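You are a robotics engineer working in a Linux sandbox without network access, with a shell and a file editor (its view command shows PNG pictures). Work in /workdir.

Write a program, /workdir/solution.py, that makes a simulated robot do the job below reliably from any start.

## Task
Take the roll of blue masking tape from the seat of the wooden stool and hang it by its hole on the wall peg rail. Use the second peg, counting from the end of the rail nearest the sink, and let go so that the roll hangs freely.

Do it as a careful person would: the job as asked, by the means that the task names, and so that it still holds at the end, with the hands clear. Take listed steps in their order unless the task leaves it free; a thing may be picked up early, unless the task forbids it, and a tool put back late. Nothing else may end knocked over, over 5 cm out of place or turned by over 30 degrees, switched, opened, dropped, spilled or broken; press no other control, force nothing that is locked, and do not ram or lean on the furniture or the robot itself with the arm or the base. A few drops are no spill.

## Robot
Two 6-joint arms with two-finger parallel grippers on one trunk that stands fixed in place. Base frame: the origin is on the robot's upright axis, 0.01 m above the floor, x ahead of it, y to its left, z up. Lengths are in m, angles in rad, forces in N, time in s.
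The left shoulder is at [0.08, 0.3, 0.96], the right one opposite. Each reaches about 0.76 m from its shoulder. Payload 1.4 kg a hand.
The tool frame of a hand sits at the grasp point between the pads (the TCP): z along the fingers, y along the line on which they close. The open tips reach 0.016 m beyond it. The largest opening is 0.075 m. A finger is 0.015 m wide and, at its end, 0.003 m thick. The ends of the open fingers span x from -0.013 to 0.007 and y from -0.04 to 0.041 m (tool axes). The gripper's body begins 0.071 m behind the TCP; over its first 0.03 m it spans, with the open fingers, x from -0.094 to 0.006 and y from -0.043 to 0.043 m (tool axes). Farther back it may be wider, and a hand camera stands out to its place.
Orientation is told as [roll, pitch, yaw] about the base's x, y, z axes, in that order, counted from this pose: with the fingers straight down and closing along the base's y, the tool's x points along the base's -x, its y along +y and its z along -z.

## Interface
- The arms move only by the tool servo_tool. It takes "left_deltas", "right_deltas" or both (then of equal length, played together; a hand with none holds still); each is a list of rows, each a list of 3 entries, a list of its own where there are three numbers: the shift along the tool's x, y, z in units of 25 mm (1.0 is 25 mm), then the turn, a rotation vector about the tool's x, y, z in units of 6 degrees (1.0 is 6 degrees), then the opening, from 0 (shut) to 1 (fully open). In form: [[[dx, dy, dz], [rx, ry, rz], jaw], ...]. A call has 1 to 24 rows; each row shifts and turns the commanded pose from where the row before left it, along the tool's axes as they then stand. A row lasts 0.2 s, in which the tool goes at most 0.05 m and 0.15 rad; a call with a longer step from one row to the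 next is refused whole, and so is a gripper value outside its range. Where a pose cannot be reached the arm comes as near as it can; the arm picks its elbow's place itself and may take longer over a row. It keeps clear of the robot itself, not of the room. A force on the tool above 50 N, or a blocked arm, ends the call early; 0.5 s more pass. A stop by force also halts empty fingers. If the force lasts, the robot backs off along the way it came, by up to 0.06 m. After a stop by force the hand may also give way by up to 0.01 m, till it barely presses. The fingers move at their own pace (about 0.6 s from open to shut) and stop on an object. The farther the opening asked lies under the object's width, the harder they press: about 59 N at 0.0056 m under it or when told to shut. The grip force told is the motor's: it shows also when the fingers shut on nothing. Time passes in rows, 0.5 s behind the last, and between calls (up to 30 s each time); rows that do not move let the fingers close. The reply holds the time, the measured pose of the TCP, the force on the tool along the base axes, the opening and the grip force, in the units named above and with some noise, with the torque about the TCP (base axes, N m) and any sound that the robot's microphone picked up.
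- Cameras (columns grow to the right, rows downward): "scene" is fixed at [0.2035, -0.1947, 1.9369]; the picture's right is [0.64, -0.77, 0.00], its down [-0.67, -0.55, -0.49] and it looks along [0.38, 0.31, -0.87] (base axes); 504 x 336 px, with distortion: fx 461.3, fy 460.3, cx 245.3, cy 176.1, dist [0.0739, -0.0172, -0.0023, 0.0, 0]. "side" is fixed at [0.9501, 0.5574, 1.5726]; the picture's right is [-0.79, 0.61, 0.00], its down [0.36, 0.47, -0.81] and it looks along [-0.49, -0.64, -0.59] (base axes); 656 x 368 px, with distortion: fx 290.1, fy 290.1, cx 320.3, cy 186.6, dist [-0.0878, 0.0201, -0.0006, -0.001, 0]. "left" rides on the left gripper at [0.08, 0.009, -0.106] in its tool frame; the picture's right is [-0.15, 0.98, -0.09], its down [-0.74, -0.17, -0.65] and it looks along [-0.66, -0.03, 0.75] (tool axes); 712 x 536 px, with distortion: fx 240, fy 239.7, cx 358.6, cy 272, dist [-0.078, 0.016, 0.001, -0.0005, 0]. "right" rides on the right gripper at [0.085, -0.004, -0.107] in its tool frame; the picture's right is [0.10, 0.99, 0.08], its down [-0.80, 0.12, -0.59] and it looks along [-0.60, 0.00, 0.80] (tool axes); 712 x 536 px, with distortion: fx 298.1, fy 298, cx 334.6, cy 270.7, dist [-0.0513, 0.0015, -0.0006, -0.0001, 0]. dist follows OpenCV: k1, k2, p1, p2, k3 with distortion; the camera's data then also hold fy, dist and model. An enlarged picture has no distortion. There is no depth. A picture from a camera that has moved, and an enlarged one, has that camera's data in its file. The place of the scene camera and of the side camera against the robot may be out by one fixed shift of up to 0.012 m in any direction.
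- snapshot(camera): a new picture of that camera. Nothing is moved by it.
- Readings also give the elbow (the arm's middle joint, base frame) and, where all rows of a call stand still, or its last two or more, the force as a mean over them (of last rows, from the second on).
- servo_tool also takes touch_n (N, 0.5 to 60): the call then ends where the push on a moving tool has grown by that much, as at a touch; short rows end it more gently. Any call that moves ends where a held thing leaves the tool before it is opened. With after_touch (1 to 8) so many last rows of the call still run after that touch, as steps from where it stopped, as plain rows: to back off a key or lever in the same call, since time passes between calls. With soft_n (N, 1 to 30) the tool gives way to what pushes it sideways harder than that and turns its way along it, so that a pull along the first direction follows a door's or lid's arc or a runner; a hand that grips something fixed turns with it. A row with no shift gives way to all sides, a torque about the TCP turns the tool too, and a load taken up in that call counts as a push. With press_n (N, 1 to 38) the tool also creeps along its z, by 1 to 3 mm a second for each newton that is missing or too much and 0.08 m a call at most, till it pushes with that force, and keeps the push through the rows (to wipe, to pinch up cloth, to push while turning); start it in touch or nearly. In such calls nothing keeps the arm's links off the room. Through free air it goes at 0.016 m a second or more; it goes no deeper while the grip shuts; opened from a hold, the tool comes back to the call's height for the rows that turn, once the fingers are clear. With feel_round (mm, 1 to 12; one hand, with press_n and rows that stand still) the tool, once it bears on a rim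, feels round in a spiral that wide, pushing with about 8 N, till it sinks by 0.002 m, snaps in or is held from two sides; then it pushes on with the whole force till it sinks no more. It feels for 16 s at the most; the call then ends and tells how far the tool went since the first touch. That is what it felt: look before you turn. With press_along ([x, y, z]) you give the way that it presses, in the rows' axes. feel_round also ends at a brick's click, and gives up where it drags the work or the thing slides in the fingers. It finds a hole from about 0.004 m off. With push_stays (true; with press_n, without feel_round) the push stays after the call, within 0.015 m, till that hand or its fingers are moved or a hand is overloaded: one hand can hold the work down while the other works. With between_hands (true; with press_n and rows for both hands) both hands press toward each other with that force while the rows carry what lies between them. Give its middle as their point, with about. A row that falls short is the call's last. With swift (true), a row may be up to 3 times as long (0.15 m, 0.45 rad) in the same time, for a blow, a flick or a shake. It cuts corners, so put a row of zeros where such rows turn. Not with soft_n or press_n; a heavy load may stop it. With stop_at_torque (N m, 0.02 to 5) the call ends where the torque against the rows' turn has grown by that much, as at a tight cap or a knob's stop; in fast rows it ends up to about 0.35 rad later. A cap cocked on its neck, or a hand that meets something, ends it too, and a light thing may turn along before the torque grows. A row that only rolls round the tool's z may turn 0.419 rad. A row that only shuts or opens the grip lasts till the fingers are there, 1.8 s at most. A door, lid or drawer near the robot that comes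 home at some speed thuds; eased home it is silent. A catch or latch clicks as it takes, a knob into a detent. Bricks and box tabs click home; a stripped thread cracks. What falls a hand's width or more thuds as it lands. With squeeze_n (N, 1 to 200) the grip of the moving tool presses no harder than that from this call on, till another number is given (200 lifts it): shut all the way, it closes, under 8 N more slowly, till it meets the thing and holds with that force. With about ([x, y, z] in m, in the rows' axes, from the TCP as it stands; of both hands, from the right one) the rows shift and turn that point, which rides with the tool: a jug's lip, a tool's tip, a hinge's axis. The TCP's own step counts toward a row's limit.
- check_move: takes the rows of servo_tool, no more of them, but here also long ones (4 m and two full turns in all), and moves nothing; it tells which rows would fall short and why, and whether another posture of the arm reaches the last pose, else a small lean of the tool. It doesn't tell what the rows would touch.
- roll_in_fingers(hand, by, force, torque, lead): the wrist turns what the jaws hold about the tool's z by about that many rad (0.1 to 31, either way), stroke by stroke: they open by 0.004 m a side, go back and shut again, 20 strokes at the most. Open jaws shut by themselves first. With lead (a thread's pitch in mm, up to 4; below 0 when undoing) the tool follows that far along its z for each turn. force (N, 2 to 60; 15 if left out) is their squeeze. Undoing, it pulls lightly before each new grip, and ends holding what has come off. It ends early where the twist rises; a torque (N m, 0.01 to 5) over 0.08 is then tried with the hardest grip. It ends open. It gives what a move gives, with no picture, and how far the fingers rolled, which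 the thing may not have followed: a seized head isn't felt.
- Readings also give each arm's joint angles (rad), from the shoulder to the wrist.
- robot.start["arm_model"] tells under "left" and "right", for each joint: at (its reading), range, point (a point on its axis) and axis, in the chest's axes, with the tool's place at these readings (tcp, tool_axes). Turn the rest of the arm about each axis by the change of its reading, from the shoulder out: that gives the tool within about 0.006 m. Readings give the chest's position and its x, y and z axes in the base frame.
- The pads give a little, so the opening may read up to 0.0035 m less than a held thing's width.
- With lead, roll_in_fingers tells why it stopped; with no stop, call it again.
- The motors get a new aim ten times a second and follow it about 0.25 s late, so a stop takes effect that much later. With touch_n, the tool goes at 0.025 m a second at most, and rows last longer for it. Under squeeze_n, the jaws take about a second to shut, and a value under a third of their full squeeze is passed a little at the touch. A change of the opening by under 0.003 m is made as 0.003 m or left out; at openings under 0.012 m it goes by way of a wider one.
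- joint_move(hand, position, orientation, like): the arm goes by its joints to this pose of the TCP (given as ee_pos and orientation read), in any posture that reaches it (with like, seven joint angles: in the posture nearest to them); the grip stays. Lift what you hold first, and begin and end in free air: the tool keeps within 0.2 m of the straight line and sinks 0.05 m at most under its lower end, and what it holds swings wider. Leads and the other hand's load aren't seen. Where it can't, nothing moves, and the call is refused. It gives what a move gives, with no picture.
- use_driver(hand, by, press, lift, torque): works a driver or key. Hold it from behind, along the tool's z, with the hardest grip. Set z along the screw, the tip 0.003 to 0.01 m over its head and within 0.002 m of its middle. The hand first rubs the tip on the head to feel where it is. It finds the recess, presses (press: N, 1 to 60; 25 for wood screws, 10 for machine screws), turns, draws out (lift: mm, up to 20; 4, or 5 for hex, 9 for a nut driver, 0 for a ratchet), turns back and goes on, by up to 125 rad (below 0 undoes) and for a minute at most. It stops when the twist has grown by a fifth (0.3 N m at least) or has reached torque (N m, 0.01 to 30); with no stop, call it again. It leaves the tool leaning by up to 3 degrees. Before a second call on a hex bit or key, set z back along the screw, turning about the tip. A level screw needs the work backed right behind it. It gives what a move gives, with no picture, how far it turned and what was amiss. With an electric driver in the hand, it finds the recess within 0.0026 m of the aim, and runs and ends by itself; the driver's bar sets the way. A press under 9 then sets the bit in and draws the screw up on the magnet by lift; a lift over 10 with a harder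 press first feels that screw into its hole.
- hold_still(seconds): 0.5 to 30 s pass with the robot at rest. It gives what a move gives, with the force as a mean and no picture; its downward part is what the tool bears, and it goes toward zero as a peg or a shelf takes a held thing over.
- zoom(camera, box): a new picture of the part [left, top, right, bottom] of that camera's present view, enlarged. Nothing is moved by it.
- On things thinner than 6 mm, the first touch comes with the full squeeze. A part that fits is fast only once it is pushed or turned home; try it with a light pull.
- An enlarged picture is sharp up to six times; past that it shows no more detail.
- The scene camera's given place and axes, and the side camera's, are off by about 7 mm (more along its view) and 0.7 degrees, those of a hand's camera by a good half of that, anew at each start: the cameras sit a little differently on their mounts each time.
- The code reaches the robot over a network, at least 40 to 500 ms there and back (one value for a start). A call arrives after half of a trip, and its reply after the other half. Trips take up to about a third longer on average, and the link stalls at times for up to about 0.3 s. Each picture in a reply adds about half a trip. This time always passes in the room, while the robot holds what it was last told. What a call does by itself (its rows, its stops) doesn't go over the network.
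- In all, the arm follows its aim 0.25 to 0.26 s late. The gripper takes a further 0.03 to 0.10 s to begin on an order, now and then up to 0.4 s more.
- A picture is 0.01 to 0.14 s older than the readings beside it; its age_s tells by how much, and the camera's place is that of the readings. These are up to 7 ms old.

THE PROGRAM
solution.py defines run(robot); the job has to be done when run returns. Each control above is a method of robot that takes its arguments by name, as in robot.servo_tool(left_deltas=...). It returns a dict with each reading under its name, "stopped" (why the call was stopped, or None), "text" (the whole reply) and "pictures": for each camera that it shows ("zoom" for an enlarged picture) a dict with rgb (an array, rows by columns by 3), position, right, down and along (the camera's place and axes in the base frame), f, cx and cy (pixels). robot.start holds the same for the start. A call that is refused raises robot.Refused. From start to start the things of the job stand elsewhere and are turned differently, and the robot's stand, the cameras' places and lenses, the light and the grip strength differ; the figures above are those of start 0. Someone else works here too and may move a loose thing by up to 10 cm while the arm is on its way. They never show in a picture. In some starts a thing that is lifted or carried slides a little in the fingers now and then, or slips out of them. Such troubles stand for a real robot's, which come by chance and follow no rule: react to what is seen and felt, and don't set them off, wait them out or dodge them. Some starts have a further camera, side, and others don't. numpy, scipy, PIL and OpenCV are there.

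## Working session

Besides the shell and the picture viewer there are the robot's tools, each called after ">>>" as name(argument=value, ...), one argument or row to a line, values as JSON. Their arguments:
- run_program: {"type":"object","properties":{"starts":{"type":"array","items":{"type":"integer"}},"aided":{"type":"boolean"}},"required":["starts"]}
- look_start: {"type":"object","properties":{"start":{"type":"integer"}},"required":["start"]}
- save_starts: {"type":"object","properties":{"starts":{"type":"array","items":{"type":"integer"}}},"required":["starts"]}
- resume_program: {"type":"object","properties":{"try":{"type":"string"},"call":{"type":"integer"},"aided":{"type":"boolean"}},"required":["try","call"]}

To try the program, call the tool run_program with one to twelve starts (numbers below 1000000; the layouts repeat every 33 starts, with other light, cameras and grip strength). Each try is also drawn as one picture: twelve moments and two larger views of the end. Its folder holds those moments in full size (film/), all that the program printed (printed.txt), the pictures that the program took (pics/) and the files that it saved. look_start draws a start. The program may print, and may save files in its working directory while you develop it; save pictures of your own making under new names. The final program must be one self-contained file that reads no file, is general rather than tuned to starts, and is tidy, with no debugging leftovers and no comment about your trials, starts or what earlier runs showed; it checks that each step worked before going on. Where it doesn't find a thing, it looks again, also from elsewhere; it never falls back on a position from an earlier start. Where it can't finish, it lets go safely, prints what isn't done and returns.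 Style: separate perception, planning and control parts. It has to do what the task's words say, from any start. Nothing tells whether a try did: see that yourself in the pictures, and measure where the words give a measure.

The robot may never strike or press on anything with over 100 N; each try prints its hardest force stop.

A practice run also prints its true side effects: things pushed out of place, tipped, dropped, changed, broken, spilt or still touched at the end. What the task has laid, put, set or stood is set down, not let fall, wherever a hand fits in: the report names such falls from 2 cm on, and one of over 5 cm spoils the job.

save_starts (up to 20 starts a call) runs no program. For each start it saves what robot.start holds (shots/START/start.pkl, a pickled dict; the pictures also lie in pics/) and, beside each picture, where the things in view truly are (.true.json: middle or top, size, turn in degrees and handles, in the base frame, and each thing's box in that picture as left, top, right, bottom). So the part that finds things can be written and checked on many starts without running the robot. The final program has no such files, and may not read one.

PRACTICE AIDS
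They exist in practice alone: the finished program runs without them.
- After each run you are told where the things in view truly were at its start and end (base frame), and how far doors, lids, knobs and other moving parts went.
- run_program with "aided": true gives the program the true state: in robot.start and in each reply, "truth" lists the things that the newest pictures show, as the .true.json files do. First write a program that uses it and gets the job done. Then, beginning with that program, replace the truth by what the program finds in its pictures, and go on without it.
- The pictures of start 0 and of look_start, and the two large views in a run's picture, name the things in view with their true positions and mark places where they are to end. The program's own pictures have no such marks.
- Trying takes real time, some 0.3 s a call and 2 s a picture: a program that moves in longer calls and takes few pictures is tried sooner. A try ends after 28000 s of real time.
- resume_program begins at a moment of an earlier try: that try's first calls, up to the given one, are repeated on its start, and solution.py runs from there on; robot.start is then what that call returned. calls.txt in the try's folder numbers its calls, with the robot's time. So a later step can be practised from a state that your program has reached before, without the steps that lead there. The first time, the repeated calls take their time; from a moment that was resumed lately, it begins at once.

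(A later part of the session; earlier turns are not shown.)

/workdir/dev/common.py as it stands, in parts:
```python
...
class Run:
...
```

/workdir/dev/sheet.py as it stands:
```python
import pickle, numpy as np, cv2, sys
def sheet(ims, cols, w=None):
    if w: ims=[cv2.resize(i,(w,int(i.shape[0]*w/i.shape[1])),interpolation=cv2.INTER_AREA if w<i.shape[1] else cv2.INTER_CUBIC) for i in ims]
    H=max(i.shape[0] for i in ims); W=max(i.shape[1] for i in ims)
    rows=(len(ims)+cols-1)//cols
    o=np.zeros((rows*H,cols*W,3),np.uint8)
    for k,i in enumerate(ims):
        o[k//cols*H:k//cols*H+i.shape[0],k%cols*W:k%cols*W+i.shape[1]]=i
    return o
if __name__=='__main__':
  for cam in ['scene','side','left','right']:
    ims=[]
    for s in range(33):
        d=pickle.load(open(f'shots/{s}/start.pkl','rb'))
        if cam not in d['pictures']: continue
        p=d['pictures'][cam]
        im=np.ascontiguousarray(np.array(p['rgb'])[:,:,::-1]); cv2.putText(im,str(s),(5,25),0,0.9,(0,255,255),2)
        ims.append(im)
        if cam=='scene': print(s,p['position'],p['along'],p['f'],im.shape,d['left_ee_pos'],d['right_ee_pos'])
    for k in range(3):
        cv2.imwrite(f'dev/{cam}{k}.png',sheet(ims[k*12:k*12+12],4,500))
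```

```bash
cd /workdir/dev && cat p3_plan.py
```

```text
# ----------------------------------------------------------------------------------------------
# Planning
# ----------------------------------------------------------------------------------------------

FULL_OPENING = 0.075
GRASP_OPENING = 0.062
RELEASE_OPENING = 0.05
TIP_GAP = 0.003                       # fingertips above the seat at the grasp
WIDEST_PINCH = 0.04                   # a wider part of the flat finger would wedge in the hole
HOVER = 0.045                         # the hand above its grasp, for the last look
HANG_DEPTHS = (0.034, 0.042, 0.05)    # the roll's middle, along the peg from the board
HEADINGS = np.radians(np.arange(0, 360, 6))
DETOUR_COST = 1.5                     # of first moving the roll to another part of the seat
FACE_DOWN = np.diag([-1.0, 1.0, -1.0])
FACE_WALL = np.array([-Z, -X, Y]).T


def angle_about(axis, a, b):
    """The turn about the axis that brings direction a nearest to direction b."""
    return np.arctan2(np.cross(a, b) @ axis, np.sum(a * b, -1) - (a @ axis) * (b @ axis))


def spun(axis, angle, v):
    """Vectors turned about one axis by as many angles."""
    angle, along = angle[..., None], np.multiply.outer(v @ axis, axis)
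    return along + np.cos(angle) * (v - along) + np.sin(angle) * np.cross(axis, v)


def shortfall(value, least, ample):
    """A cost that is 0 where the value is ample, rises to 1 at the least and is infinite below."""
    return np.where(value > least, np.clip((ample - value) / (ample - least), 0, 1) ** 2, np.inf)


def hand_balls(opening, roll=None):
    """Balls (x, y, z, radius) in tool axes that cover the hand and the roll that it holds."""
    balls = [[x, y, -0.087, 0.02] for x in (-0.078, -0.044, -0.01) for y in (-0.028, 0.028)]
    balls += [[-0.044, 0, -0.125, 0.036], [0.085, 0, -0.11, 0.025], [0.04, 0, -0.115, 0.012]]
    for side in -1, 1:
        for heel in -0.03, -0.06:
            balls += list(np.linspace([-0.004, side * (opening / 2 + 0.003), 0.006, 0.006],
                                      [heel, side * (opening / 2 + 0.02), -0.055, 0.021], 4))
    if roll:
        balls += [[*point, 1.2 * roll.half_width] for point in roll.ring(0.83, 10)]
    return np.array(balls)


class Arm:
    """Kinematics of one arm; all methods take and give stacks.

    error is the shift and turn by which the wrist is seen to lie off its reading.
    """

    def __init__(self, start, side):
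        model = start["arm_model"][side]
        chest = Pose(np.array(start["chest position"]), np.array(start["chest axes"]).T)
        self.real_joints = norm(np.array(model["axis"])) > 0.5
        self.at = np.array(model["at"])[self.real_joints]
        self.low, self.high = np.array(model["range"])[self.real_joints].T
        self.points = chest.point(np.array(model["point"])[self.real_joints])
        self.axes = unit(np.array(model["axis"])[self.real_joints] @ chest.axes.T)
        self.tool = chest @ Pose(np.array(model["tcp"]),
                                 turn(turn_vector(np.transpose(model["tool_axes"]))))
        flange, roll_axis = self.points[5], self.axes[5]
        self.wrist = flange + (self.points[4] - flange) @ roll_axis * roll_axis
        self.upper, self.fore = np.diff(self.points[1:4], axis=0)
        self.straight = self.at[2] - angle_about(self.axes[1], self.upper, self.fore)
        self.low[2] = self.straight
        self.side = side
        self.error = np.zeros(6)

    def displaced(self, poses, error):
        """The tool's poses after the wrist is shifted and turned by the error."""
        wrist = poses.point(self.tool.local(self.wrist))
        twist = turn(error[3:])
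        return Pose(wrist + error[:3] + (poses.pos - wrist) @ twist.T, twist @ poses.axes)

    def note_error(self, read, seen):
        """Take the error from the tool's pose as read and as seen."""
        wrist = Pose(self.tool.local(self.wrist), np.eye(3))
        self.error = (read @ wrist).step_to(seen @ wrist)

    def forward(self, joints):
        """The tool's poses, and a point on each joint's axis."""
        moved, points = Pose(np.zeros((len(joints), 3)), np.eye(3)), []
        for point, axis, angle in zip(self.points, self.axes, (joints - self.at).T):
            points.append(moved.point(point))
            axes = moved.axes @ turn(angle[:, None] * axis)
            moved = Pose(points[-1] - axes @ point, axes)
        return self.displaced(moved @ self.tool, self.error), points

    def inverse(self, poses):
        """Joint angles for the tool's poses, elbow up; slack() tells whether they exist."""
        base, shoulder, _, forearm_end = self.points[:4]
        swing_axis, pitch_axis, _, _, yaw_axis, roll_axis = self.axes
        motion = self.displaced(poses, -self.error) @ self.tool.inverse()
        wrist = motion.point(self.wrist) - base
        swing = angle_about(swing_axis, self.wrist - base, wrist)
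        wrist, pointing, sideways = (spun(swing_axis, -swing, v) for v in
                                     (wrist, motion.axes @ roll_axis, motion.axes @ yaw_axis))
        pitch = angle_about(pitch_axis, roll_axis, pointing)
        span = base + wrist + spun(pitch_axis, pitch, forearm_end - self.wrist) - shoulder
        upper, fore = self.upper, self.fore
        cosine = (norm(span) ** 2 - upper @ upper - fore @ fore) / (2 * norm(upper) * norm(fore))
        bend = np.arccos(np.clip(cosine, -1, 1)) + self.straight - self.at[2]
        lift = angle_about(pitch_axis, upper + spun(pitch_axis, bend, fore), span)
        yaw = angle_about(yaw_axis, roll_axis, spun(pitch_axis, -pitch, pointing))
        sideways = spun(yaw_axis, -yaw, spun(pitch_axis, -pitch, sideways))
        joints = self.at + np.stack([swing, lift, bend, pitch - lift - bend, yaw,
                                     angle_about(roll_axis, yaw_axis, sideways)], -1)
        middle = (self.low + self.high) / 2
        return (joints - middle + np.pi) % (2 * np.pi) - np.pi + middle

    def slack(self, joints):
        """How far the nearest joint is from its end; a centimetre of spare reach counts as 0.1."""
        length = norm(self.upper) + norm(self.fore)
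        spare = length * (1 - np.cos((joints[..., 2] - self.straight) / 2))
        return np.minimum(np.minimum(joints - self.low, self.high - joints).min(-1), 10 * spare)

    def balls(self, joints, hand):
        """Middles and radii of balls that cover the arm with the given hand."""
        tool, (_, shoulder, elbow, forearm_end, motor, _) = self.forward(joints)
        wrist = tool.point(self.tool.local(self.wrist))
        links = [*np.linspace(shoulder, elbow, 5)[1:], *np.linspace(elbow, forearm_end, 5)[1:],
                 wrist, wrist + 1.5 * (motor - wrist)]
        middles = np.hstack([np.stack(links, 1), tool[:, None].point(hand[:, :3])])
        return middles, np.r_[np.full(len(links), 0.048), hand[:, 3]]


def box_distance(points, low, high):
    outside = np.maximum(np.array(low) - points, points - np.array(high))
    return norm(np.maximum(outside, 0)) + np.minimum(outside.max(axis=-1), 0)


def gap_between(balls, others):
    """The distance of each ball from the nearest of the others; both as middles and radii."""
    (middles, radii), (places, sizes) = balls, others
    gaps = (cdist(middles.reshape(-1, 3), places.reshape(-1, 3))
            - np.broadcast_to(sizes, places.shape[:-1]).ravel())
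    return gaps.min(axis=1).reshape(middles.shape[:-1]) - radii


@dataclass(frozen=True)
class Room:
    """What an arm keeps clear of: also all below the seat and all past the rail's sink end."""
    rail: Rail
    seat_height: float = 0.0
    obstacles: tuple = ()

    def with_balls(self, middles, radii):
        return replace(self, obstacles=(*self.obstacles, (middles, radii)))

    def board_distance(self, points):
        local = self.rail.pose.local(points) / self.rail.scale
        board = box_distance(local, [-BOARD_OVERHANG, 0, -BOARD_HALF_HEIGHT],
                             [PEG_COUNT * PEG_PITCH, 1, BOARD_HALF_HEIGHT])
        return self.rail.scale * np.minimum(board, BOARD_DEPTH - local[..., 1])

    def clearance(self, middles, radii):
        """The least distance between each set of balls and anything else."""
        local = self.rail.pose.local(middles) / self.rail.scale
        peg = np.clip(np.round(local[..., :1] / PEG_PITCH), 0, PEG_COUNT - 1)
        from_root = local - peg * PEG_PITCH * X
        from_peg = from_root - np.clip(from_root @ PEG_AXIS, 0, KNOB_AT)[..., None] * PEG_AXIS
        distances = [
            self.board_distance(middles),
            self.rail.scale * (norm(from_peg) - KNOB_RADIUS),
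            self.rail.scale * box_distance(local, [-9, -0.75, -9], [-0.3, 9, 9]),
            middles[..., 2] - self.seat_height,
            box_distance(middles, [-0.15, -0.42, 0], [0.14, 0.42, 0.9]),  # trunk
            box_distance(middles, [-0.2, -0.12, 0], [0.06, 0.12, 1.7]),   # mast and head
        ]
        distances += [gap_between((middles, 0.02), balls) for balls in self.obstacles]
        return (np.min(distances, axis=0) - radii).min(axis=-1)


def plan_path(arm, room, hand, start, goal):
    """Joint angles along a short and clear way from start to goal."""
    def along(corners):
        legs = [np.linspace(a, b, int(np.abs(b - a).max() / 0.04) + 2)[1:]
                for a, b in zip(corners, corners[1:])]
        return np.vstack([start, *legs])

    at_start, at_goal = room.clearance(*arm.balls(np.array([start, goal]), hand))
    if at_goal < 0:
        raise Trouble(f"the {arm.side} arm has no room at its goal")
    chance = np.random.default_rng(0)
    thirds = np.linspace(start, goal, 4)[1:3]
    noise = chance.normal(size=(600, 1, 6)) + 0.6 * chance.normal(size=(600, 2, 6))
    detours = np.clip(thirds + np.linspace(0, 0.7, 600)[:, None, None] * noise,
                      np.minimum(arm.low + 0.2, thirds), np.maximum(arm.high - 0.2, thirds))
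    ways = sorted(([start, *via, goal] for via in detours),
                  key=lambda corners: norm(np.diff(corners, axis=0)).sum())
    for ample, allowance in (0.055, 0.003), (0.03, 0.008):
        for path in map(along, ways):
            near_ends = np.minimum(at_start + 0.04 * norm(path - start),
                                   at_goal + 0.04 * norm(path - goal))
            wanted = np.minimum(near_ends - allowance, ample)
            if np.all(room.clearance(*arm.balls(path, hand)) >= wanted):
                return path
    raise Trouble(f"the {arm.side} arm has no clear way")


def out_of_the_way(arm, room, hand):
    """Joint angles near those that the arm began with, with ample room to everything."""
    noise = np.random.default_rng(0).normal(size=(1200, 6)) * [1, 0.6, 0.6, 0.5, 0.2, 0.2]
    options = arm.at + np.linspace(0, 0.9, len(noise))[:, None] * noise
    options = options[arm.slack(options) >= min(arm.slack(arm.at), 0.15)]
    clear = room.clearance(*arm.balls(options, hand))
    return options[np.argmin(norm(options - arm.at) + 30 * np.maximum(0.07 - clear, 0))]


@dataclass(frozen=True)
class Grip:
    """How a hand holds the roll: the roll's frame in tool axes, with z away from the hand."""
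    frame: Pose
    radius: float

    @classmethod
    def pinching(cls, radius, side, lean):
        """The wall between the pads, the hole to that side of them, the fingers leaning so far."""
        axes = turn(-lean * Y)
        half_width = HALF_WIDTH_SHARE * radius
        along, _, deep = (np.linspace(FINGER[:-1], FINGER[1:], 40).reshape(-1, 3) @ axes).T
        face = max(deep.max() + TIP_GAP - 2 * half_width,
                   deep[along < along[deep.argmax()] - WIDEST_PINCH].max(initial=-1))
        touching = along[deep > face]
        middle = [(touching.min() + touching.max()) / 2, side * radius * (1 + HOLE_SHARE) / 2,
                  face + half_width]
        return cls(Pose(axes @ middle, axes), radius)

    @property
    def roll(self):
        return Roll(self.frame.pos, self.frame.axes[:, 2], self.radius)

    @property
    def depth(self):
        """How far the fingertips reach past the roll's near face."""
        return self.frame.local(FINGER)[:, 2].max() + self.roll.half_width

    def holding(self, roll):
        """This grip, corrected to where the roll is seen in tool axes."""
        axes = turn_between(self.frame.axes[:, 2], roll.axis) @ self.frame.axes
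        return Grip(Pose(roll.centre, axes), roll.radius)

    def tool_on(self, roll, heading):
        """The tool's pose when it has this grip on the lying roll, from that heading."""
        axes = turn_between(-Z, roll.axis) @ turn(np.multiply.outer(heading, Z)) @ FACE_DOWN
        return Pose(roll.centre, axes) @ self.frame.inverse()


def lookout_over(grasp):
    """The pose above a grasp from which the hand's camera sees all of the roll."""
    return Pose(grasp.point([0.015, 0, -0.06]) + HOVER * Z, grasp.axes)


def grasp_costs(arm, rail, grip, roll, headings=HEADINGS):
    """How awkward it is to take or set down the roll with this grip, from each heading."""
    poses = grip.tool_on(roll, headings)
    down, above = arm.inverse(poses), arm.inverse(lookout_over(poses))
    clear = Room(rail).clearance(*arm.balls(down, hand_balls(GRASP_OPENING)))
    slack = np.minimum(arm.slack(down), arm.slack(above))
    return 3 * shortfall(slack, 0.05, 0.45) + 2 * shortfall(clear, 0.01, 0.04)


@dataclass(frozen=True)
class Hanging:
    """A way, or a stack of ways, to hang the roll: the tool's axes and the place on the peg."""
    axes: np.ndarray
    depth: np.ndarray

    def __getitem__(self, index):
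        return Hanging(self.axes[index], self.depth[index])

    def route(self, rail, grip):
        """Tool poses with the hole before the knob, round it, past it and down on the shaft."""
        into, upright = self.axes @ grip.roll.axis, rail.pose.axes[:, 2]
        up = unit(upright - (into @ upright)[..., None] * into)
        to_fingers = self.axes @ grip.frame.axes @ unit(grip.frame.local(FINGER[1]) * [1, 1, 0])
        knob, past, shaft = (rail.on_peg(TARGET_PEG, depth)
                             for depth in (KNOB_AT, self.depth + 0.005, self.depth))
        slant = np.abs(up @ rail.pose.axes @ PEG_AXIS)[..., None]
        play = HOLE_SHARE * grip.radius - SHAFT_RADIUS * rail.scale - slant * grip.roll.half_width
        centres = (knob + 0.009 * to_fingers - 0.05 * into, knob + 0.009 * to_fingers,
                   past + 0.014 * to_fingers, shaft - play * up)
        return [Pose(centre - self.axes @ grip.frame.pos, self.axes) for centre in centres]

    def way_out(self, grip):
        """The shift that draws the opened fingers off the hanging roll."""
        return -0.1 * self.axes @ grip.roll.axis


def plan_hanging(arm, rail, grip):
    """The best way to hang the roll from this grip and its cost, infinite if there is none."""
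    tilts = np.radians([(pitch, 0, yaw) for pitch in range(-7, 22, 7) for yaw in range(-21, 22, 7)])
    clock = turn(np.radians(np.arange(0, 360, 8))[:, None] * Z)
    axes = (rail.pose.axes @ turn(tilts)[:, None] @ FACE_WALL @ clock).reshape(-1, 3, 3)
    ways = Hanging(np.tile(axes @ grip.frame.axes.T, (len(HANG_DEPTHS), 1, 1)),
                   rail.scale * np.repeat(HANG_DEPTHS, len(axes))[:, None])
    slack = np.min([arm.slack(arm.inverse(poses)) for poses in ways.route(rail, grip)], axis=0)
    ways, slack = ways[slack > 0.005], slack[slack > 0.005]
    if not len(slack):
        return None, np.inf

    def clearance(poses, opening):
        return Room(rail).clearance(*arm.balls(arm.inverse(poses), hand_balls(opening)))

    _, knob, past, rest = ways.route(rail, grip)
    wall = (1 - HOLE_SHARE) * grip.radius
    hand_clear = np.min([clearance(knob, wall), clearance(past, wall),
                         clearance(rest, RELEASE_OPENING)], axis=0)
    rim = grip.roll.ring(1.0, 16) + grip.roll.half_width * grip.roll.axis
    roll_clear = Room(rail).board_distance(rest[:, None].point(rim)).min(axis=1)
    askew = 1 + ways.axes @ grip.roll.axis @ rail.pose.axes @ PEG_AXIS
    fingers_high = 1 + ways.axes[:, 2] @ unit(FINGER[1] - grip.frame.pos)
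    costs = (4 * shortfall(slack, 0, 0.35) + 2 * shortfall(hand_clear, 0, 0.02)
             + 2 * shortfall(roll_clear, 0, 0.016) + 12 * askew + fingers_high
             + 4 * shortfall(KNOB_AT - ways.depth[:, 0] / rail.scale, 0.01, 0.04))
    return ways[costs.argmin()], costs.min()


@dataclass(frozen=True)
class Pick:
    """A plan to take the roll: to hang it or, with a spot, to set it down there for another try."""
    arm: Arm
    grip: Grip
    cost: float
    spot: np.ndarray = None
    heading: float = None


def rate_grips(arms, rail, radius):
    """The grips with which the roll can be hung, each with the cost of that."""
    picks = []
    for arm, side, lean in itertools.product(arms, (1, -1), np.radians(np.arange(-32, 33, 8))):
        grip = Grip.pinching(radius, side, lean)
        awkward = lean ** 2 + 12 * max(lean - 0.2, 0) ** 2
        picks.append(Pick(arm, grip, plan_hanging(arm, rail, grip)[1] + awkward))
    return [pick for pick in picks if np.isfinite(pick.cost)]


def cheapest_pick(picks, rail, roll):
    """The best of these picks for the roll as it lies, with its heading and whole cost."""
    def aimed(pick):
        costs = grasp_costs(pick.arm, rail, pick.grip, roll)
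        return replace(pick, heading=HEADINGS[costs.argmin()], cost=pick.cost + costs.min())

    return min(map(aimed, picks), key=lambda pick: pick.cost)


def spots_on_seat(seat, scale):
    """Places well inside the seat's edge."""
    return seat + 0.5 * SEAT_RADIUS * scale * circle(12)


def plan_pick(picks, arms, rail, roll, seat):
    """The best of the picks, or one that first brings the roll into easier reach on the seat."""
    if not picks:
        raise Trouble("the peg is out of reach")
    best = cheapest_pick(picks, rail, roll)
    if best.cost > DETOUR_COST:
        detours = []
        for spot in spots_on_seat(seat, rail.scale):
            moved = roll.lying_at(spot)
            onward = DETOUR_COST + cheapest_pick(picks, rail, moved).cost
            for arm, side, lean in itertools.product(arms, (1, -1), (0.0, 0.25, 0.5, 0.7)):
                grip = Grip.pinching(roll.radius, side, lean)
                cost = onward + 4 * lean ** 2 + grasp_costs(arm, rail, grip, moved).min()
                detours.append(Pick(arm, grip, cost, spot))
        best = cheapest_pick(picks + detours, rail, roll)
    if np.isinf(best.cost):
        raise Trouble("the roll is out of reach")
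    return best


def plan_placing(arm, rail, grip, now, places):
    """The tool's pose that lays the held roll at the handiest place, with little turning."""
    options = []
    for roll in places:
        poses = grip.tool_on(roll, HEADINGS)
        costs = grasp_costs(arm, rail, grip, roll) + 0.3 * norm(turn_vector(poses.axes @ now.axes.T))
        options.append((costs.min(), poses[costs.argmin()]))
    cost, pose = min(options, key=lambda option: option[0])
    if np.isinf(cost):
        raise Trouble("the seat is out of reach with this grip")
    return pose


def plan_viewpoint(arm, rail, grip, picture, camera, front, wanted):
    """A pose near the one in front of the peg, from which the hand's camera sees the rail well.

    The picture tells what the hand and the roll hide, camera is its pose in tool axes, and
    wanted weighs the places on the rail, beginning with the one before the first peg.
    """
    steps = np.random.default_rng(0).uniform([-0.12, -0.14, -0.06, -0.2, -0.5, -0.6],
                                             [0.08, -0.04, 0.04, 0.2, 0.5, 0.6], (600, 6))
    poses = Pose(front.pos + steps[:, :3] @ rail.pose.axes.T,
                 turn(steps[:, 3:] @ rail.pose.axes.T) @ front.axes)
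    joints = arm.inverse(poses)
    clear = Room(rail).clearance(*arm.balls(joints, hand_balls(0.02, grip.roll)))
    costs = (0.5 * shortfall(arm.slack(joints), 0.03, 0.25) + shortfall(clear, 0.035, 0.065)
             + norm(steps * [2, 1, 2, 0.4, 0.4, 0.4]))
    for k in np.flatnonzero(np.isfinite(costs)):
        visible = rail.draw(picture.taken_from(poses[k] @ camera), range(-1, len(wanted) - 1))[2]
        costs[k] -= visible.reshape(len(wanted), -1).mean(axis=1) @ wanted
    if np.isinf(costs.min()):
        raise PoorGrip("the hand has no place from which to look at the rail")
    return poses[costs.argmin()]
```

```bash
cd /workdir/dev && cat p4_ctl.py p5_job.py
```

```text
# ----------------------------------------------------------------------------------------------
# Control
# ----------------------------------------------------------------------------------------------

TOUCH_FORCE = 25     # N; just above what the joints' friction adds to the force that is read
EMPTY_WIDTH = 0.006  # fingers closer than this hold nothing


class Link:
    """The robot, with its latest readings."""

    def __init__(self, robot):
        self.robot = robot
        self.readings = dict(robot.start)
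        self.fixed_cameras = {name: Picture(robot.start["pictures"][name])
                              for name in ("scene", "side") if name in robot.start["pictures"]}

    def call(self, control, **arguments):
        try:
            reply = getattr(self.robot, control)(**arguments)
        except self.robot.Refused as refusal:
            raise Trouble(f"{control} was refused: {refusal}") from refusal
        self.readings.update(reply)
        return reply

    def picture(self, camera):
        return Picture(self.call("snapshot", camera=camera)["pictures"][camera])

    def zoom(self, camera, middle, half):
        size = self.fixed_cameras[camera].size
        middle = np.clip(middle, 0, size)
        box = np.clip([middle - half, middle + half], 0, size).astype(int).ravel().tolist()
        return Picture(self.call("zoom", camera=camera, box=box)["pictures"]["zoom"])

    def close_up(self, camera, point, reach):
        """An enlarged picture of what lies within reach of a point, from a fixed camera."""
        whole = self.fixed_cameras[camera]
        half = max(reach * whole.focal[0] / norm(point - whole.pose.pos), 20)
        return self.zoom(camera, whole.project(point), half)

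    def survey(self):
        """Pictures from each fixed camera: the whole view, then enlarged parts of it."""
        for camera, whole in self.fixed_cameras.items():
            yield self.picture(camera)
            for middle in itertools.product((0.3, 0.7), repeat=2):
                yield self.zoom(camera, middle * whole.size, 0.3 * whole.size)


class Hand:
    """One arm with its gripper and its camera."""

    def __init__(self, link, side):
        self.link, self.side = link, side
        self.arm = Arm(link.robot.start, side)
        self.aim = self.read_pose  # the commanded pose, which the soft joints trail
        self.jaw = self.width
        self.grip = None
        self.way_back = []         # poses that lead out of a tight place, the nearest last
        picture = Picture(link.robot.start["pictures"][side])
        self.camera = find_camera_mount(picture.taken_from(self.pose.inverse() @ picture.pose),
                                        self.width)

    def reading(self, name):
        return np.array(self.link.readings[f"{self.side}_{name}"], float)

    @property
    def read_pose(self):
        axes = Rotation.from_euler("xyz", self.reading("orientation")).as_matrix() @ FACE_DOWN
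        return Pose(self.reading("ee_pos"), axes)

    @property
    def pose(self):
        return self.arm.displaced(self.read_pose, self.arm.error)

    @property
    def joints(self):
        return self.reading("joint angles")[self.arm.real_joints]

    @property
    def width(self):
        return float(self.reading("gripper_width"))

    @property
    def shape(self):
        return hand_balls(max(self.width, self.jaw), self.grip and self.grip.roll)

    def balls(self):
        return self.arm.balls(self.joints[None], self.shape)

    def look(self):
        return self.link.picture(self.side).taken_from(self.pose @ self.camera)

    def _play(self, aims, **options):
        """Aim at each pose in turn, a row for each. Tells whether all rows were played."""
        jaw = min(self.jaw / FULL_OPENING, 1.0)
        for first in range(0, len(aims), 24):
            part = [self.aim, *aims[first:first + 24]]
            steps = [a.inverse() @ b for a, b in zip(part, part[1:])]
            rows = [[(step.pos / 0.025).tolist(),
                     (turn_vector(step.axes) / np.radians(6)).tolist(), jaw] for step in steps]
            reply = self.link.call("servo_tool", **{f"{self.side}_deltas": rows}, **options)
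            self.aim = self.read_pose if reply["stopped"] else part[-1]
            if self.grip and self.width < EMPTY_WIDTH:
                self.grip = None
                raise Trouble("the roll slipped out of the fingers")
            if reply["stopped"]:
                return False
        return True

    def shut(self):
        self.jaw = 0.0
        self._play([self.aim] * 3)

    def open(self, width):
        self.jaw, self.grip = width, None
        self._play([self.aim] * 3)

    def move_to(self, goal, speed=0.06, tolerance=0.002, **options):
        """Go straight to a pose, making up for the joints' lag. Tells whether nothing stopped it."""
        for _ in range(4):
            most = np.repeat([0.015, 0.06], 3)
            lead = np.clip(self.read_pose.step_to(self.aim), -most, most)
            step = self.aim.step_to(self.arm.displaced(goal, -self.arm.error).nudged(lead))
            rows = int(max(norm(step[:3]) / (0.2 * speed), norm(step[3:]) / 0.08)) + 1
            if not self._play([self.aim.nudged(step * (k + 1) / rows) for k in range(rows)],
                              **options):
                return False
            if norm(goal.pos - self.pose.pos) < tolerance:
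                break
        return True

    def advance(self, goal):
        """Go gently into a tight place and note the way back. Tells whether it got there."""
        self.way_back.append(self.pose)
        self.move_to(goal, touch_n=TOUCH_FORCE)
        return norm(goal.pos - self.pose.pos) < 0.01

    def withdraw(self):
        while self.way_back:
            self.move_to(self.way_back.pop(), tolerance=0.01)

    def travel(self, room, goal):
        """Go to these joint angles by a clear way."""
        poses = self.arm.forward(plan_path(self.arm, room, self.shape, self.joints, goal))[0]
        aims = self.arm.displaced(poses, -self.arm.error)
        kept = [aims[0]]
        for k in range(1, len(aims.pos)):
            step = kept[-1].step_to(aims[k])
            if norm(step[:3]) > 0.035 or norm(step[3:]) > 0.13:
                kept.append(aims[k - 1])
        if not self._play(kept + [aims[-1]] * 2) or norm(self.pose.pos - poses.pos[-1]) > 0.04:
            raise Trouble(f"the {self.side} arm was held up on its way")


# ----------------------------------------------------------------------------------------------
# The job
# ----------------------------------------------------------------------------------------------

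ATTEMPTS = 8

# How much each place on the rail matters at each look, from the place before the first peg on.
RAIL_LOOKS = ([1, 1, 1, 1, 0.5], [2, 2, 1, 0.3], [0, 0.5, 1, 0.5, 0.5, 0.5, 1, 1], [1, 1, 2, 1])


class Job:
    """The steps of the job. Each of them raises Trouble where its check fails."""

    def __init__(self, robot):
        self.link = Link(robot)
        self.hands = {side: Hand(self.link, side) for side in ("left", "right")}
        self.arms = [hand.arm for hand in self.hands.values()]
        self.rail, self.rail_pictures = self.find_rail()
        self.radius = ROLL_RADIUS * self.rail.scale
        self.picks = rate_grips(self.arms, self.rail, self.radius)
        self.seat = None
        self.seat_height = SEAT_HEIGHT * self.rail.scale
        self.tried_peg = False

    # Moving about

    def holder(self):
        return next((hand for hand in self.hands.values() if hand.grip), None)

    def other(self, hand):
        return next(other for other in self.hands.values() if other is not hand)

    def room_for(self, hand):
        return Room(self.rail, self.seat_height).with_balls(*self.other(hand).balls())

    def make_way(self, hand, middles, radii):
        """Draw an arm back from these balls, if it is near them."""
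        if gap_between((middles, radii), hand.balls()).min() < 0.05:
            room = self.room_for(hand)
            hand.travel(room, out_of_the_way(hand.arm, room.with_balls(middles, radii), hand.shape))

    def bring(self, hand, *poses):
        """Bring a hand to the first pose, with the other arm clear of its way and of all poses."""
        arm = hand.arm
        goals = [arm.inverse(pose) for pose in poses]
        way = plan_path(arm, Room(self.rail, self.seat_height), hand.shape, hand.joints, goals[0])
        self.make_way(self.other(hand), *arm.balls(np.vstack([way, goals]), hand.shape))
        hand.travel(self.room_for(hand), goals[0])

    # Finding things

    def find_rail(self):
        for picture in self.link.survey():
            line = find_peg_line(picture)
            if line:
                return count_pegs(line, [picture])[0], [picture]
        raise Trouble("the peg rail was not found")

    def lies_at_seat_height(self, roll):
        return abs(roll.centre[2] - roll.half_width - self.seat_height) < 0.1

    def search_roll(self):
        """The roll on the seat, from any camera; the arms step aside if none shows it."""
        like = Roll(np.array([0.5, 0.0, self.seat_height]), -Z, self.radius)
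        for _ in range(3):
            for camera in [*self.link.fixed_cameras, *self.hands]:
                fixed = camera in self.link.fixed_cameras
                picture = self.link.picture(camera)
                roll = find_roll(picture, like, 0.01 if fixed else 0.07, self.lies_at_seat_height)
                if roll and fixed:
                    close_up = self.link.close_up(camera, roll.centre, 3 * self.radius)
                    roll = find_roll(close_up, roll, 0.01, self.lies_at_seat_height)
                if roll:
                    if self.seat is None:
                        self.seat = find_seat(picture, roll.centre - roll.half_width * Z,
                                              SEAT_RADIUS, self.rail.scale)
                    return roll
            eye = self.link.fixed_cameras["scene"].pose.pos
            for hand in self.hands.values():
                sight_line = np.linspace(eye, hand.pose.pos, 12)
                self.make_way(hand, sight_line[None], np.full(12, 0.06))
        raise Trouble("the roll is not to be seen on the stool")

    def see_lying_roll(self, hand, expected):
        roll = find_roll(hand.look(), replace(expected, axis=-Z), 0.07, self.lies_at_seat_height)
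        if roll:
            self.seat_height = roll.centre[2] - roll.half_width
        return roll

    def see_grip(self, hand, expected):
        """How the roll lies between the fingers, and the picture with both marked as in the way."""
        picture, like = hand.look(), expected.roll.carried_by(hand.pose)
        roll = find_roll(picture, like, 0.3, lambda roll: roll.distance_to(like) < 0.05)
        if not roll:
            raise PoorGrip("the roll is not to be seen between the fingers")
        grip = expected.holding(roll.carried_by(hand.pose.inverse()))
        picture.hide([hand.pose.point(solid) for solid in hand_solids(hand.width, grip.roll)])
        return grip, picture

    def see_rail(self, hand, shift, wobble, least):
        """Measure the grip, and the hand's pose against the rail if it shows at least that well.

        The pose may be out by about shift and wobble. Gives the picture if it was measured.
        """
        hand.grip, picture = self.see_grip(hand, hand.grip)
        picture, support = locate_camera(picture, self.rail, shift, wobble)
        if support < least:
            return None
        hand.arm.note_error(hand.read_pose, picture.pose @ hand.camera.inverse())
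        return picture

    def roll_hangs(self):
        """Whether the roll, held by no hand, is seen on the peg once it has had time to settle."""
        if not self.tried_peg or self.holder():
            return False
        self.link.call("hold_still", seconds=2)
        middle = self.rail.on_peg(TARGET_PEG, HANG_DEPTHS[0]) - 0.55 * self.radius * Z
        like = Roll(middle, self.rail.pose.axes[:, 1], self.radius)
        pictures = itertools.chain(
            (self.link.close_up(camera, middle, 0.15) for camera in self.link.fixed_cameras),
            (hand.look() for hand in self.hands.values()))
        return any(find_roll(picture, like, 0.2, lambda roll: roll.distance_to(like) < 0.05)
                   for picture in pictures)

    # Taking the roll

    def approach(self):
        """Bring a hand over the roll. Gives the pick and the roll as that hand sees it."""
        roll = None
        for _ in range(5):
            expected = roll or self.search_roll()
            pick = plan_pick(self.picks, self.arms, self.rail, expected, self.seat)
            hand, grasp = self.hands[pick.arm.side], pick.grip.tool_on(expected, pick.heading)
            hand.jaw = GRASP_OPENING
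            self.bring(hand, lookout_over(grasp), grasp)
            roll = self.see_lying_roll(hand, expected)
            if roll and roll.distance_to(expected) < 0.035:
                costs = grasp_costs(pick.arm, self.rail, pick.grip, roll, np.array([pick.heading]))
                if np.isfinite(costs[0]):
                    return pick, roll
        raise Trouble("no hand got a good look at the roll")

    def grasp(self, hand, pick, roll):
        """Lower the fingers over the roll's wall and shut them."""
        for _ in range(3):
            hand.move_to(pick.grip.tool_on(roll, pick.heading).shifted(HOVER * Z), tolerance=0.005)
            expected, roll = roll, self.see_lying_roll(hand, roll)
            if not roll or roll.distance_to(expected) > 0.025:
                raise Trouble("the roll is no longer where it was")
            if roll.distance_to(expected) < 0.008:
                break
        hand.advance(pick.grip.tool_on(roll, pick.heading))
        if self.see_grip(hand, pick.grip)[0].roll.distance_to(pick.grip.roll) > 0.01:
            raise Trouble("the fingers did not get over the roll's wall")
        hand.shut()
        try:
            if hand.width < EMPTY_WIDTH:
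                raise Trouble("the fingers shut on nothing")
            hand.grip = self.see_grip(hand, pick.grip)[0]
            if hand.grip.depth < 0.6 * pick.grip.depth:
                raise Trouble("the grip is too shallow")
        except Trouble:
            hand.open(GRASP_OPENING)
            raise

    def set_down(self, hand, spots):
        """Lay the held roll on the seat, at the handiest of these spots, and draw back."""
        hand.arm.error = np.zeros(6)
        flat = Roll((self.seat_height + hand.grip.roll.half_width) * Z, -Z, self.radius)
        place = plan_placing(hand.arm, self.rail, hand.grip, hand.pose,
                             [flat.lying_at(spot) for spot in spots])
        self.bring(hand, place.shifted(HOVER * Z), place)
        if not hand.advance(place):
            raise Trouble("the roll did not come down on the seat")
        hand.way_back.insert(0, lookout_over(place))
        hand.open(GRASP_OPENING)
        hand.withdraw()

    def fetch(self):
        """Lift the roll with a hand and a grip that can hang it."""
        for _ in range(3):
            pick, roll = self.approach()
            hand = self.hands[pick.arm.side]
            self.grasp(hand, pick, roll)
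            hand.withdraw()
            hand.grip = self.see_grip(hand, hand.grip)[0]
            if pick.spot is None:
                return hand
            self.set_down(hand, [pick.spot])
        raise Trouble("the roll could not be brought into reach")

    # Hanging it

    def find_peg(self, hand):
        """Look at the rail with the hand's camera till its place and the count of pegs are sure."""
        seen = False
        for wanted in RAIL_LOOKS:
            hand.grip, picture = self.see_grip(hand, hand.grip)
            route = self.choose_hanging(hand).route(self.rail, hand.grip)
            self.bring(hand, plan_viewpoint(hand.arm, self.rail, hand.grip, picture, hand.camera,
                                            route[0], wanted), *route)
            picture = self.see_rail(hand, 0.015, 0.05, 0.5)
            if picture:
                seen = True
                self.rail_pictures.append(picture)
                rail, margin = count_pegs(self.rail, self.rail_pictures)
                if margin > 0.05 and norm(rail.pose.pos - self.rail.pose.pos) > 0.01:
                    self.rail, self.picks = rail, rate_grips(self.arms, rail, self.radius)
                    raise Trouble("the pegs had been miscounted")
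                if margin > 0.2:
                    break
        if not seen:
            raise Trouble("the hand's camera does not show the rail")

    def choose_hanging(self, hand):
        hanging, cost = plan_hanging(hand.arm, self.rail, hand.grip)
        if np.isinf(cost):
            raise PoorGrip("the peg is out of reach with this grip")
        return hanging

    def hang(self, hand):
        """Thread the roll over the peg, looking before each move, lower it and let go."""
        self.find_peg(hand)
        hanging = self.choose_hanging(hand)
        self.bring(hand, *hanging.route(self.rail, hand.grip))
        self.tried_peg = True
        for stage in range(4):
            self.see_rail(hand, 0.004, 0.025, 0.2)
            if not hand.advance(hanging.route(self.rail, hand.grip)[stage]) and stage < 2:
                raise Trouble("the roll did not go over the knob")
        picture = self.see_rail(hand, 0.003, 0.012, 0.1)
        if not picture or not self.rail.passes_through(hand.grip.roll.carried_by(hand.pose)):
            raise Trouble("the peg is not seen through the roll's hole")
        hand.way_back = [hand.pose.shifted(hanging.way_out(hand.grip))]
        hand.open(RELEASE_OPENING)
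        hand.withdraw()

    # The whole of it

    def recover(self, let_go):
        """Get the hands out of tight places and, if asked, the roll back on the seat."""
        for _ in range(3):
            try:
                for hand in self.hands.values():
                    hand.withdraw()
                    if hand.grip and let_go:
                        self.set_down(hand, spots_on_seat(self.seat, self.rail.scale))
                return
            except Trouble as trouble:
                print(f"While drawing back, {trouble}.")

    def do(self):
        for _ in range(ATTEMPTS):
            try:
                self.hang(self.holder() or self.fetch())
            except Trouble as trouble:
                print(f"A step failed: {trouble}.")
                self.recover(let_go=isinstance(trouble, PoorGrip))
            if self.roll_hangs():
                return
        self.recover(let_go=True)
        raise Trouble("no attempt left it there")


def run(robot):
    try:
        Job(robot).do()
        print("The roll hangs on the second peg.")
    except Trouble as trouble:
        print(f"Not done: the roll does not hang on the second peg, as {trouble}.")
```

```bash
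cd /workdir/dev && cat dbg.py common.py summ.sh ed.py; ls /workdir /workdir/runs 2>/dev/null | head -60
```

```text
import pickle, time
class Rec:
    def __init__(s,robot): s.r=robot; s.start=robot.start; s.Refused=robot.Refused; s.calls=[]; s.T={t['name']:t for t in robot.start.get('truth',[])}; s.T0=dict(s.T); s.t=0
    def __getattr__(s,n):
        def f(**k):
            rep=getattr(s.r,n)(**k); s.T.update({t['name']:t for t in rep.get('truth',[])}); s.t=rep.get('time_s',s.t)
            s.calls.append((n,k,{**rep,'pictures':{c:{**p,'rgb':cv2.imencode('.png',np.asarray(p['rgb']))[1]} for c,p in rep['pictures'].items()}}))
            if rep['stopped']: log('STOP',rep['stopped'],rep.get('left_contact_force'),rep.get('right_contact_force'))
            for l in rep['text'].split('\n'):
                if n=='servo_tool' and not l.startswith(('time_s','left','right','chest','stopped')): log('TEXT',l)
            return rep
        return f
def log(*a): print(len(REC.calls),f'{REC.t:.0f}s',*a,file=LOG,flush=True)
def mm(v): return (np.array(v)*1000).round(0).astype(int)
def dg(v): return np.degrees(v).round(1)
def true_rail():
    T=REC.T0; t=T['second peg rail hook']; sc=(t['top'][2]-T['masking tape']['centre'][2])/0.563; ax=turn(np.radians(t['yaw'])*Z)
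    return Rail(Pose(np.array(t['top'])-sc*ax@(PEG_PITCH*X+0.0335*PEG_AXIS+0.008*Z),ax),sc)
def tape(): return np.array(REC.T['masking tape']['centre']) if REC.T else np.zeros(3)
def wrap(cls,name,after):
    old=getattr(cls,name) if cls else globals()[name]
    def new(*a,**k):
        try: r=old(*a,**k)
        except Trouble as e: log('TROUBLE in',name,e); raise
        after(r,*a); return r
    if cls: setattr(cls,name,new)
    else: globals()[name]=new
def rel(rail,p): return rail.pose.axes.T@(p-rail.on_peg(1,0))
def pk(P): return (P.pos,P.axes)
def a_rail(r,job):
    if REC.T: tr=true_rail(); log('rail err',mm(rel(tr,r[0].on_peg(1,0))),dg(tr.pose.step_to(r[0].pose)[5]),round(r[0].scale/tr.scale,3))
def a_loc(r,pic,rail,shift,wobble):
    MARKS.append(('loc',len(REC.calls),pk(pic.pose),pk(r[0].pose),pk(rail.pose),rail.scale,shift,wobble,cv2.imencode('.png',np.uint16(np.minimum(pic.sight_range,60)*1000))[1]))
    s=pic.pose.step_to(r[0].pose); log('  locate sup',round(r[1],2),'step',mm(s[:3]),dg(s[3:]),'ev',rail.evidence(r[0],range(-1,7)).round(2))
def a_seerail(r,job,h,*a):
    est=rel(job.rail,h.pose.point(h.grip.frame.pos)); log('  see_rail',r is not None,'est',mm(est),'RELERR',mm(est-rel(true_rail(),tape())) if REC.T else '','armerr',mm(h.arm.error[:3]),dg(h.arm.error[3:]))
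def a_grip(r,job,h,e):
    g=r[0]; w=g.roll.carried_by(h.pose); MARKS.append(('grip',len(REC.calls),pk(r[1].pose),w.centre,w.axis,w.radius))
    d=e.frame.local(g.frame.pos); an=dg(e.frame.axes.T@g.roll.axis)[:2]
    if norm(d)>0.0015 or norm(an)>2 or not h.grip: log('  grip change',mm(d),an,'depth',mm(g.depth),'match',round(w.match(r[1]),2),'w',h.width)
def a_pick(p,*a): log('PLAN',p.arm.side,'lean',-dg(turn_vector(p.grip.frame.axes)[1]),'side',np.sign(p.grip.frame.pos[1]),'cost',round(p.cost,2),'spot',p.spot)
def a_hang(H,job,h):
    q=h.arm.inverse(H.route(job.rail,h.grip)[2]); log('hanging d',mm(H.depth),'into',(job.rail.pose.axes.T@H.axes@h.grip.roll.axis).round(2),'y',H.axes[2,1].round(2),'slack',h.arm.slack(q).round(2),'clear',mm(Room(job.rail).clearance(*h.arm.balls(q[None],hand_balls(0.018)))))
wrap(Job,'find_rail',a_rail); wrap(None,'locate_camera',a_loc); wrap(Job,'see_rail',a_seerail); wrap(Job,'see_grip',a_grip); wrap(None,'plan_pick',a_pick); wrap(Job,'choose_hanging',a_hang)
wrap(Job,'search_roll',lambda r,job: log('search err',mm(r.centre-tape()),'seat',mm(job.seat-(REC.T['bar stool']['centre'] if 'bar stool' in REC.T else 0))[:2]))
wrap(Job,'see_lying_roll',lambda r,job,h,e: log('lying',r and (mm(r.centre-tape()),dg(r.axis[:2]),'vs expected',mm(r.centre-e.centre))))
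wrap(None,'count_pegs',lambda r,rail,p: log('count margin',round(r[1],2),'shift',mm(norm(r[0].pose.pos-rail.pose.pos))))
wrap(Hand,'advance',lambda r,h,g: log('advance',r,mm(h.pose.step_to(g)[:3]),h.reading('contact_force'),'slack',h.arm.slack(h.joints).round(2)))
wrap(Hand,'travel',lambda r,h,room,g: log('travel',h.side,(h.joints-g).round(2),'clear',mm(room.clearance(*h.balls()))))
wrap(Hand,'open',lambda r,h,w: log('open',w))
wrap(Job,'roll_hangs',lambda r,job: log('HANGS',r,mm(rel(true_rail(),tape())) if REC.T else ''))
for n in 'hang','fetch','set_down': wrap(Job,n,lambda *a:None)
run0=run
def run(robot):
    global REC,LOG,MARKS
    np.set_printoptions(precision=3,suppress=True,linewidth=200,legacy='1.25')
    LOG=open('log.txt','w'); REC=Rec(robot); MARKS=[]
    try: run0(REC)
    finally: pickle.dump({'start':robot.start,'calls':REC.calls,'marks':MARKS},open('rec.pkl','wb'))
import json,glob,pickle,numpy as np,cv2
from sheet import sheet
np.set_printoptions(precision=4,suppress=True,linewidth=200)
def load(s): return pickle.load(open(f'/workdir/shots/{s}/start.pkl','rb'))
def truth(s):
    T={}
    for f in glob.glob(f'/workdir/shots/{s}/pics/*.true.json'):
        for t in json.load(open(f))['things']: T[t['name']]=t
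    return T
def starts(): return sorted(int(p.split('/')[-1]) for p in glob.glob('/workdir/shots/*'))
def bgr(p): return np.ascontiguousarray(np.array(p['rgb'])[:,:,::-1])
def true_rail(T):
    import core as C
    t=T['second peg rail hook']; sc=(t['top'][2]-T['masking tape']['centre'][2])/0.563
    ax=C.turn(np.radians(t['yaw'])*C.Z)
    return C.Rail(C.Pose(np.array(t['top'])-sc*ax@(C.PEG_PITCH*C.X+0.0335*C.PEG_AXIS+0.008*C.Z),ax),sc)
def overlay(pic,draws,k=1):
    im=cv2.resize(np.ascontiguousarray(pic.rgb[:,:,::-1]).astype(np.uint8),None,fx=k,fy=k,interpolation=cv2.INTER_CUBIC)
    for (px,n,v),col in zip(draws,[(0,255,0),(0,0,255),(255,255,0),(0,255,255)]):
        for q in px[v]: cv2.circle(im,tuple(np.round(((q+.5)*k-.5)*16).astype(int)),14,col,-1,cv2.LINE_AA,4)
    return im
def label(im,t): cv2.putText(im,str(t),(5,22),0,0.7,(0,255,255),2); return im
class Run:
    def __init__(s,name):
        s.dir=glob.glob(f'/workdir/runs/{name}')[0]; s.d=pickle.load(open(s.dir+'/rec.pkl','rb')); s.calls=s.d['calls']; s.start=s.d['start']
    def pic(s,n):
        import core as C
        (c,p),=s.calls[n-1][2]['pictures'].items()
        return C.Picture({**p,'rgb':cv2.imdecode(p['rgb'],1)})
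    def cam(s,n): return ''.join(s.calls[n-1][2]['pictures'])
    def readings(s,n):
        r=dict(s.start)
        for c in s.calls[:n]: r.update(c[2])
        return r
    def truth(s,n):
        T={t['name']:t for t in s.start['truth']}
        for c in s.calls[:n]: T.update({t['name']:t for t in c[2]['truth']})
        return T
    def pose(s,n,side):
        import core as C
        r=s.readings(n); return C.Pose(np.array(r[side+'_ee_pos']),C.Rotation.from_euler('xyz',r[side+'_orientation']).as_matrix()@C.FACE_DOWN)
def loc_marks(r):
    import core as C
    for m in r.d['marks']:
        if m[0]=='loc':
            pic=r.pic(m[1]).taken_from(C.Pose(*m[2])); pic.sight_range=cv2.imdecode(m[8],-1)/np.float32(1000)
            g=[x for x in r.d['marks'] if x[0]=='grip' and x[1]==m[1]][0]
            yield m[1],pic,C.Pose(*m[3]),C.Rail(C.Pose(*m[4]),m[5]),m[6],m[7],C.Roll(*g[3:])
#!/bin/bash
# summ.sh RUN : short summary of logs
for d in $(ls -dv /workdir/runs/$1_start*); do echo "== $(basename $d)"; grep -E "PLAN|TROUBLE|STOP|TEXT|hanging|HANGS T|advance False" $d/log.txt | cut -c1-150 | uniq -f2; grep "grip change" $d/log.txt | sed -E 's/ +/ /g; s/grip change//; s/match//' | cut -d' ' -f1,3- | tr '\n' '|'; echo; grep see_rail $d/log.txt | sed -E 's/.*see_rail (.).*RELERR (\[[^]]*\])?.*/\1\2/; s/ +/ /g' | tr '\n' ' '; grep "locate sup" $d/log.txt | awk '{printf "%s ",$5}'; echo; done
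def sub(f,a,b):
    s=open(f).read(); assert s.count(a)==1,(f,s.count(a),a); open(f,'w').write(s.replace(a,b))
def between(f,a,b,new):
    s=open(f).read(); i=s.index(a); j=s.index(b,i) if b else len(s); open(f,'w').write(s[:i]+new+s[j:])
/workdir:
dev
pics
runs
shots
solution.py
start0

/workdir/runs:
004_start0
004_start4
005_start0
006_start0
006_start1
006_start21
007_start0
007_start1
007_start21
008_start33
009_start33
010_start0
010_start1
010_start12
010_start21
011_start12
011_start16
011_start17
011_start2
011_start22
011_start24
011_start25
011_start3
011_start31
011_start5
011_start7
011_start8
```

```bash
cd /workdir/dev && grep -n "advance" ../runs/011_start7/log.txt ../runs/011_start16/log.txt; OMP_NUM_THREADS=1 python -c "
from common import *
for nm,rg in (('011_start7',range(20,28)),('011_start16',range(24,32))):
    r=Run(nm); print(nm)
    for n in rg:
        c=r.calls[n-1]
        if c[0]=='servo_tool':
            k=[x for x in c[1] if 'deltas' in x][0]; s=k.split('_')[0]
            print(n,len(c[1][k]),np.round(np.sum([x[0] for x in c[1][k]],0)*25,1),c[1].get('touch_n'),c[2]['time_s'],c[2][s+'_ee_pos'],c[2][s+'_contact_force'],c[2]['stopped'],[k for k in c[2] if not k.startswith(('left','right','chest'))])
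        else: print(n,c[0])
print(r.calls[26][2]['text'])
"
```

```text
../runs/011_start7/log.txt:8:10 16s advance True [1 0 1] [-5.  -2.6  1.1] slack 0.68
../runs/011_start7/log.txt:22:26 41s advance False [ 0  0 10] [-1.2 -0.2 -3.2] slack 0.36
../runs/011_start7/log.txt:35:36 56s advance True [0 0 9] [3.  1.5 2.2] slack 0.47
../runs/011_start7/log.txt:38:41 64s advance True [0 0 5] [-5.1 -0.1 -7.1] slack 0.48
../runs/011_start7/log.txt:41:46 71s advance True [-1  0  5] [-0.6 -0.2 -1.2] slack 0.42
../runs/011_start7/log.txt:44:49 76s advance True [ 1  0 -1] [-2.6  0.2 -2.6] slack 0.47
../runs/011_start16/log.txt:8:8 16s advance True [ 0  0 -1] [-9.8 -4.7  0.9] slack 0.46
../runs/011_start16/log.txt:20:22 41s advance True [ 0  0 -1] [-1.3 -0.6  0.3] slack 0.62
../runs/011_start16/log.txt:23:25 48s advance True [-1  1  0] [-9.6 -1.3 -8.7] slack 0.35
../runs/011_start16/log.txt:26:30 55s advance False [-2  1 12] [11.9  1.8  4.3] slack 0.39
../runs/011_start16/log.txt:29:35 63s advance True [ 2  3 -1] [0.3 0.3 0.6] slack 0.47
011_start7
20 snapshot
21 9 [ 37.4 -18.9 102.2] None 35.0 [0.551, 0.3907, 1.3284] [-4.0, 0.7, -5.8] None ['stopped', 'text', 'time_s', 'truth', 'pictures']
22 snapshot
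23 1 [-4.1  0.8 -1.7] 25 38.5 [0.552, 0.3885, 1.3208] [-1.8, -0.9, -4.3] None ['stopped', 'text', 'time_s', 'truth', 'pictures']
24 1 [-2.2  0.5 -3.2] 25 39.4 [0.5512, 0.3876, 1.322] [3.0, 1.2, 1.6] None ['stopped', 'text', 'time_s', 'truth', 'pictures']
25 1 [-1.1  0.3 -2.6] 25 40.4 [0.5474, 0.3864, 1.3204] [4.5, 1.2, 1.9] None ['stopped', 'text', 'time_s', 'truth', 'pictures']
26 1 [ 0.8 -0.2  0.9] 25 41.3 [0.5478, 0.3871, 1.3201] [-1.2, -0.2, -3.2] None ['stopped', 'text', 'time_s', 'truth', 'pictures']
27 1 [ 3.8 -2.6  2.3] None 42.2 [0.5468, 0.3884, 1.324] [-4.0, -1.4, -4.5] None ['stopped', 'text', 'time_s', 'truth', 'pictures']
011_start16
24 5 [25.8  2.9 41.2] 25 46.6 [0.6437, -0.3062, 1.3474] [-10.9, -0.8, -10.1] None ['stopped', 'text', 'time_s', 'truth', 'pictures']
25 1 [-1.4 -1.3 -0.2] 25 47.6 [0.644, -0.3062, 1.3496] [-9.6, -1.3, -8.7] None ['stopped', 'text', 'time_s', 'truth', 'pictures']
26 snapshot
27 2 [13.7 10.8 12.6] 25 52.0 [0.6601, -0.3166, 1.3356] [2.0, 0.9, -0.3] None ['stopped', 'text', 'time_s', 'truth', 'pictures']
28 1 [ 2.  -0.9 -1.2] 25 53.1 [0.6615, -0.3179, 1.3356] [3.3, 0.5, 1.8] None ['stopped', 'text', 'time_s', 'truth', 'pictures']
29 1 [ 0.8 -1.1 -2.7] 25 54.1 [0.6633, -0.3181, 1.3287] [2.2, 0.4, -1.3] None ['stopped', 'text', 'time_s', 'truth', 'pictures']
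30 1 [ 0.7 -1.6 -4.4] 25 55.3 [0.6606, -0.3192, 1.3279] [11.9, 1.8, 4.3] None ['stopped', 'text', 'time_s', 'truth', 'pictures']
31 snapshot
time_s: 52.0
left_ee_pos: [0.3973, 0.2968, 0.8851]
left_orientation: [-0.007, -0.003, -0.012]
left_contact_force: [0.1, 0.3, -0.4]
left_ft_torque: [-0.01, -0.02, -0.01]
left_gripper_width: 0.0751
left_grip_force: 0.0
left_joint angles: [0.007, 0.464, 0.0, 1.628, 1.045, 1.564, -0.005]
left_elbow: [0.198, 0.2992, 1.196]
right_ee_pos: [0.6601, -0.3166, 1.3356]
right_orientation: [-1.819, -0.25, 1.512]
right_contact_force: [2.0, 0.9, -0.3]
right_ft_torque: [-0.04, 0.14, -0.04]
right_gripper_width: 0.0201
right_grip_force: 59.8
right_joint angles: [0.103, 0.464, 0.0, 0.967, -0.106, 1.789, -1.368]
right_elbow: [0.1981, -0.2861, 1.1958]
right joints allow a turn about the tool's z of: [3.316, -0.524]
chest position: [0.0001, -0.0001, 0.96]
chest axes: [[1.0, 0.0, 0.0], [0.0, 1.0, 0.0], [0.0, 0.0, 1.0]]
```

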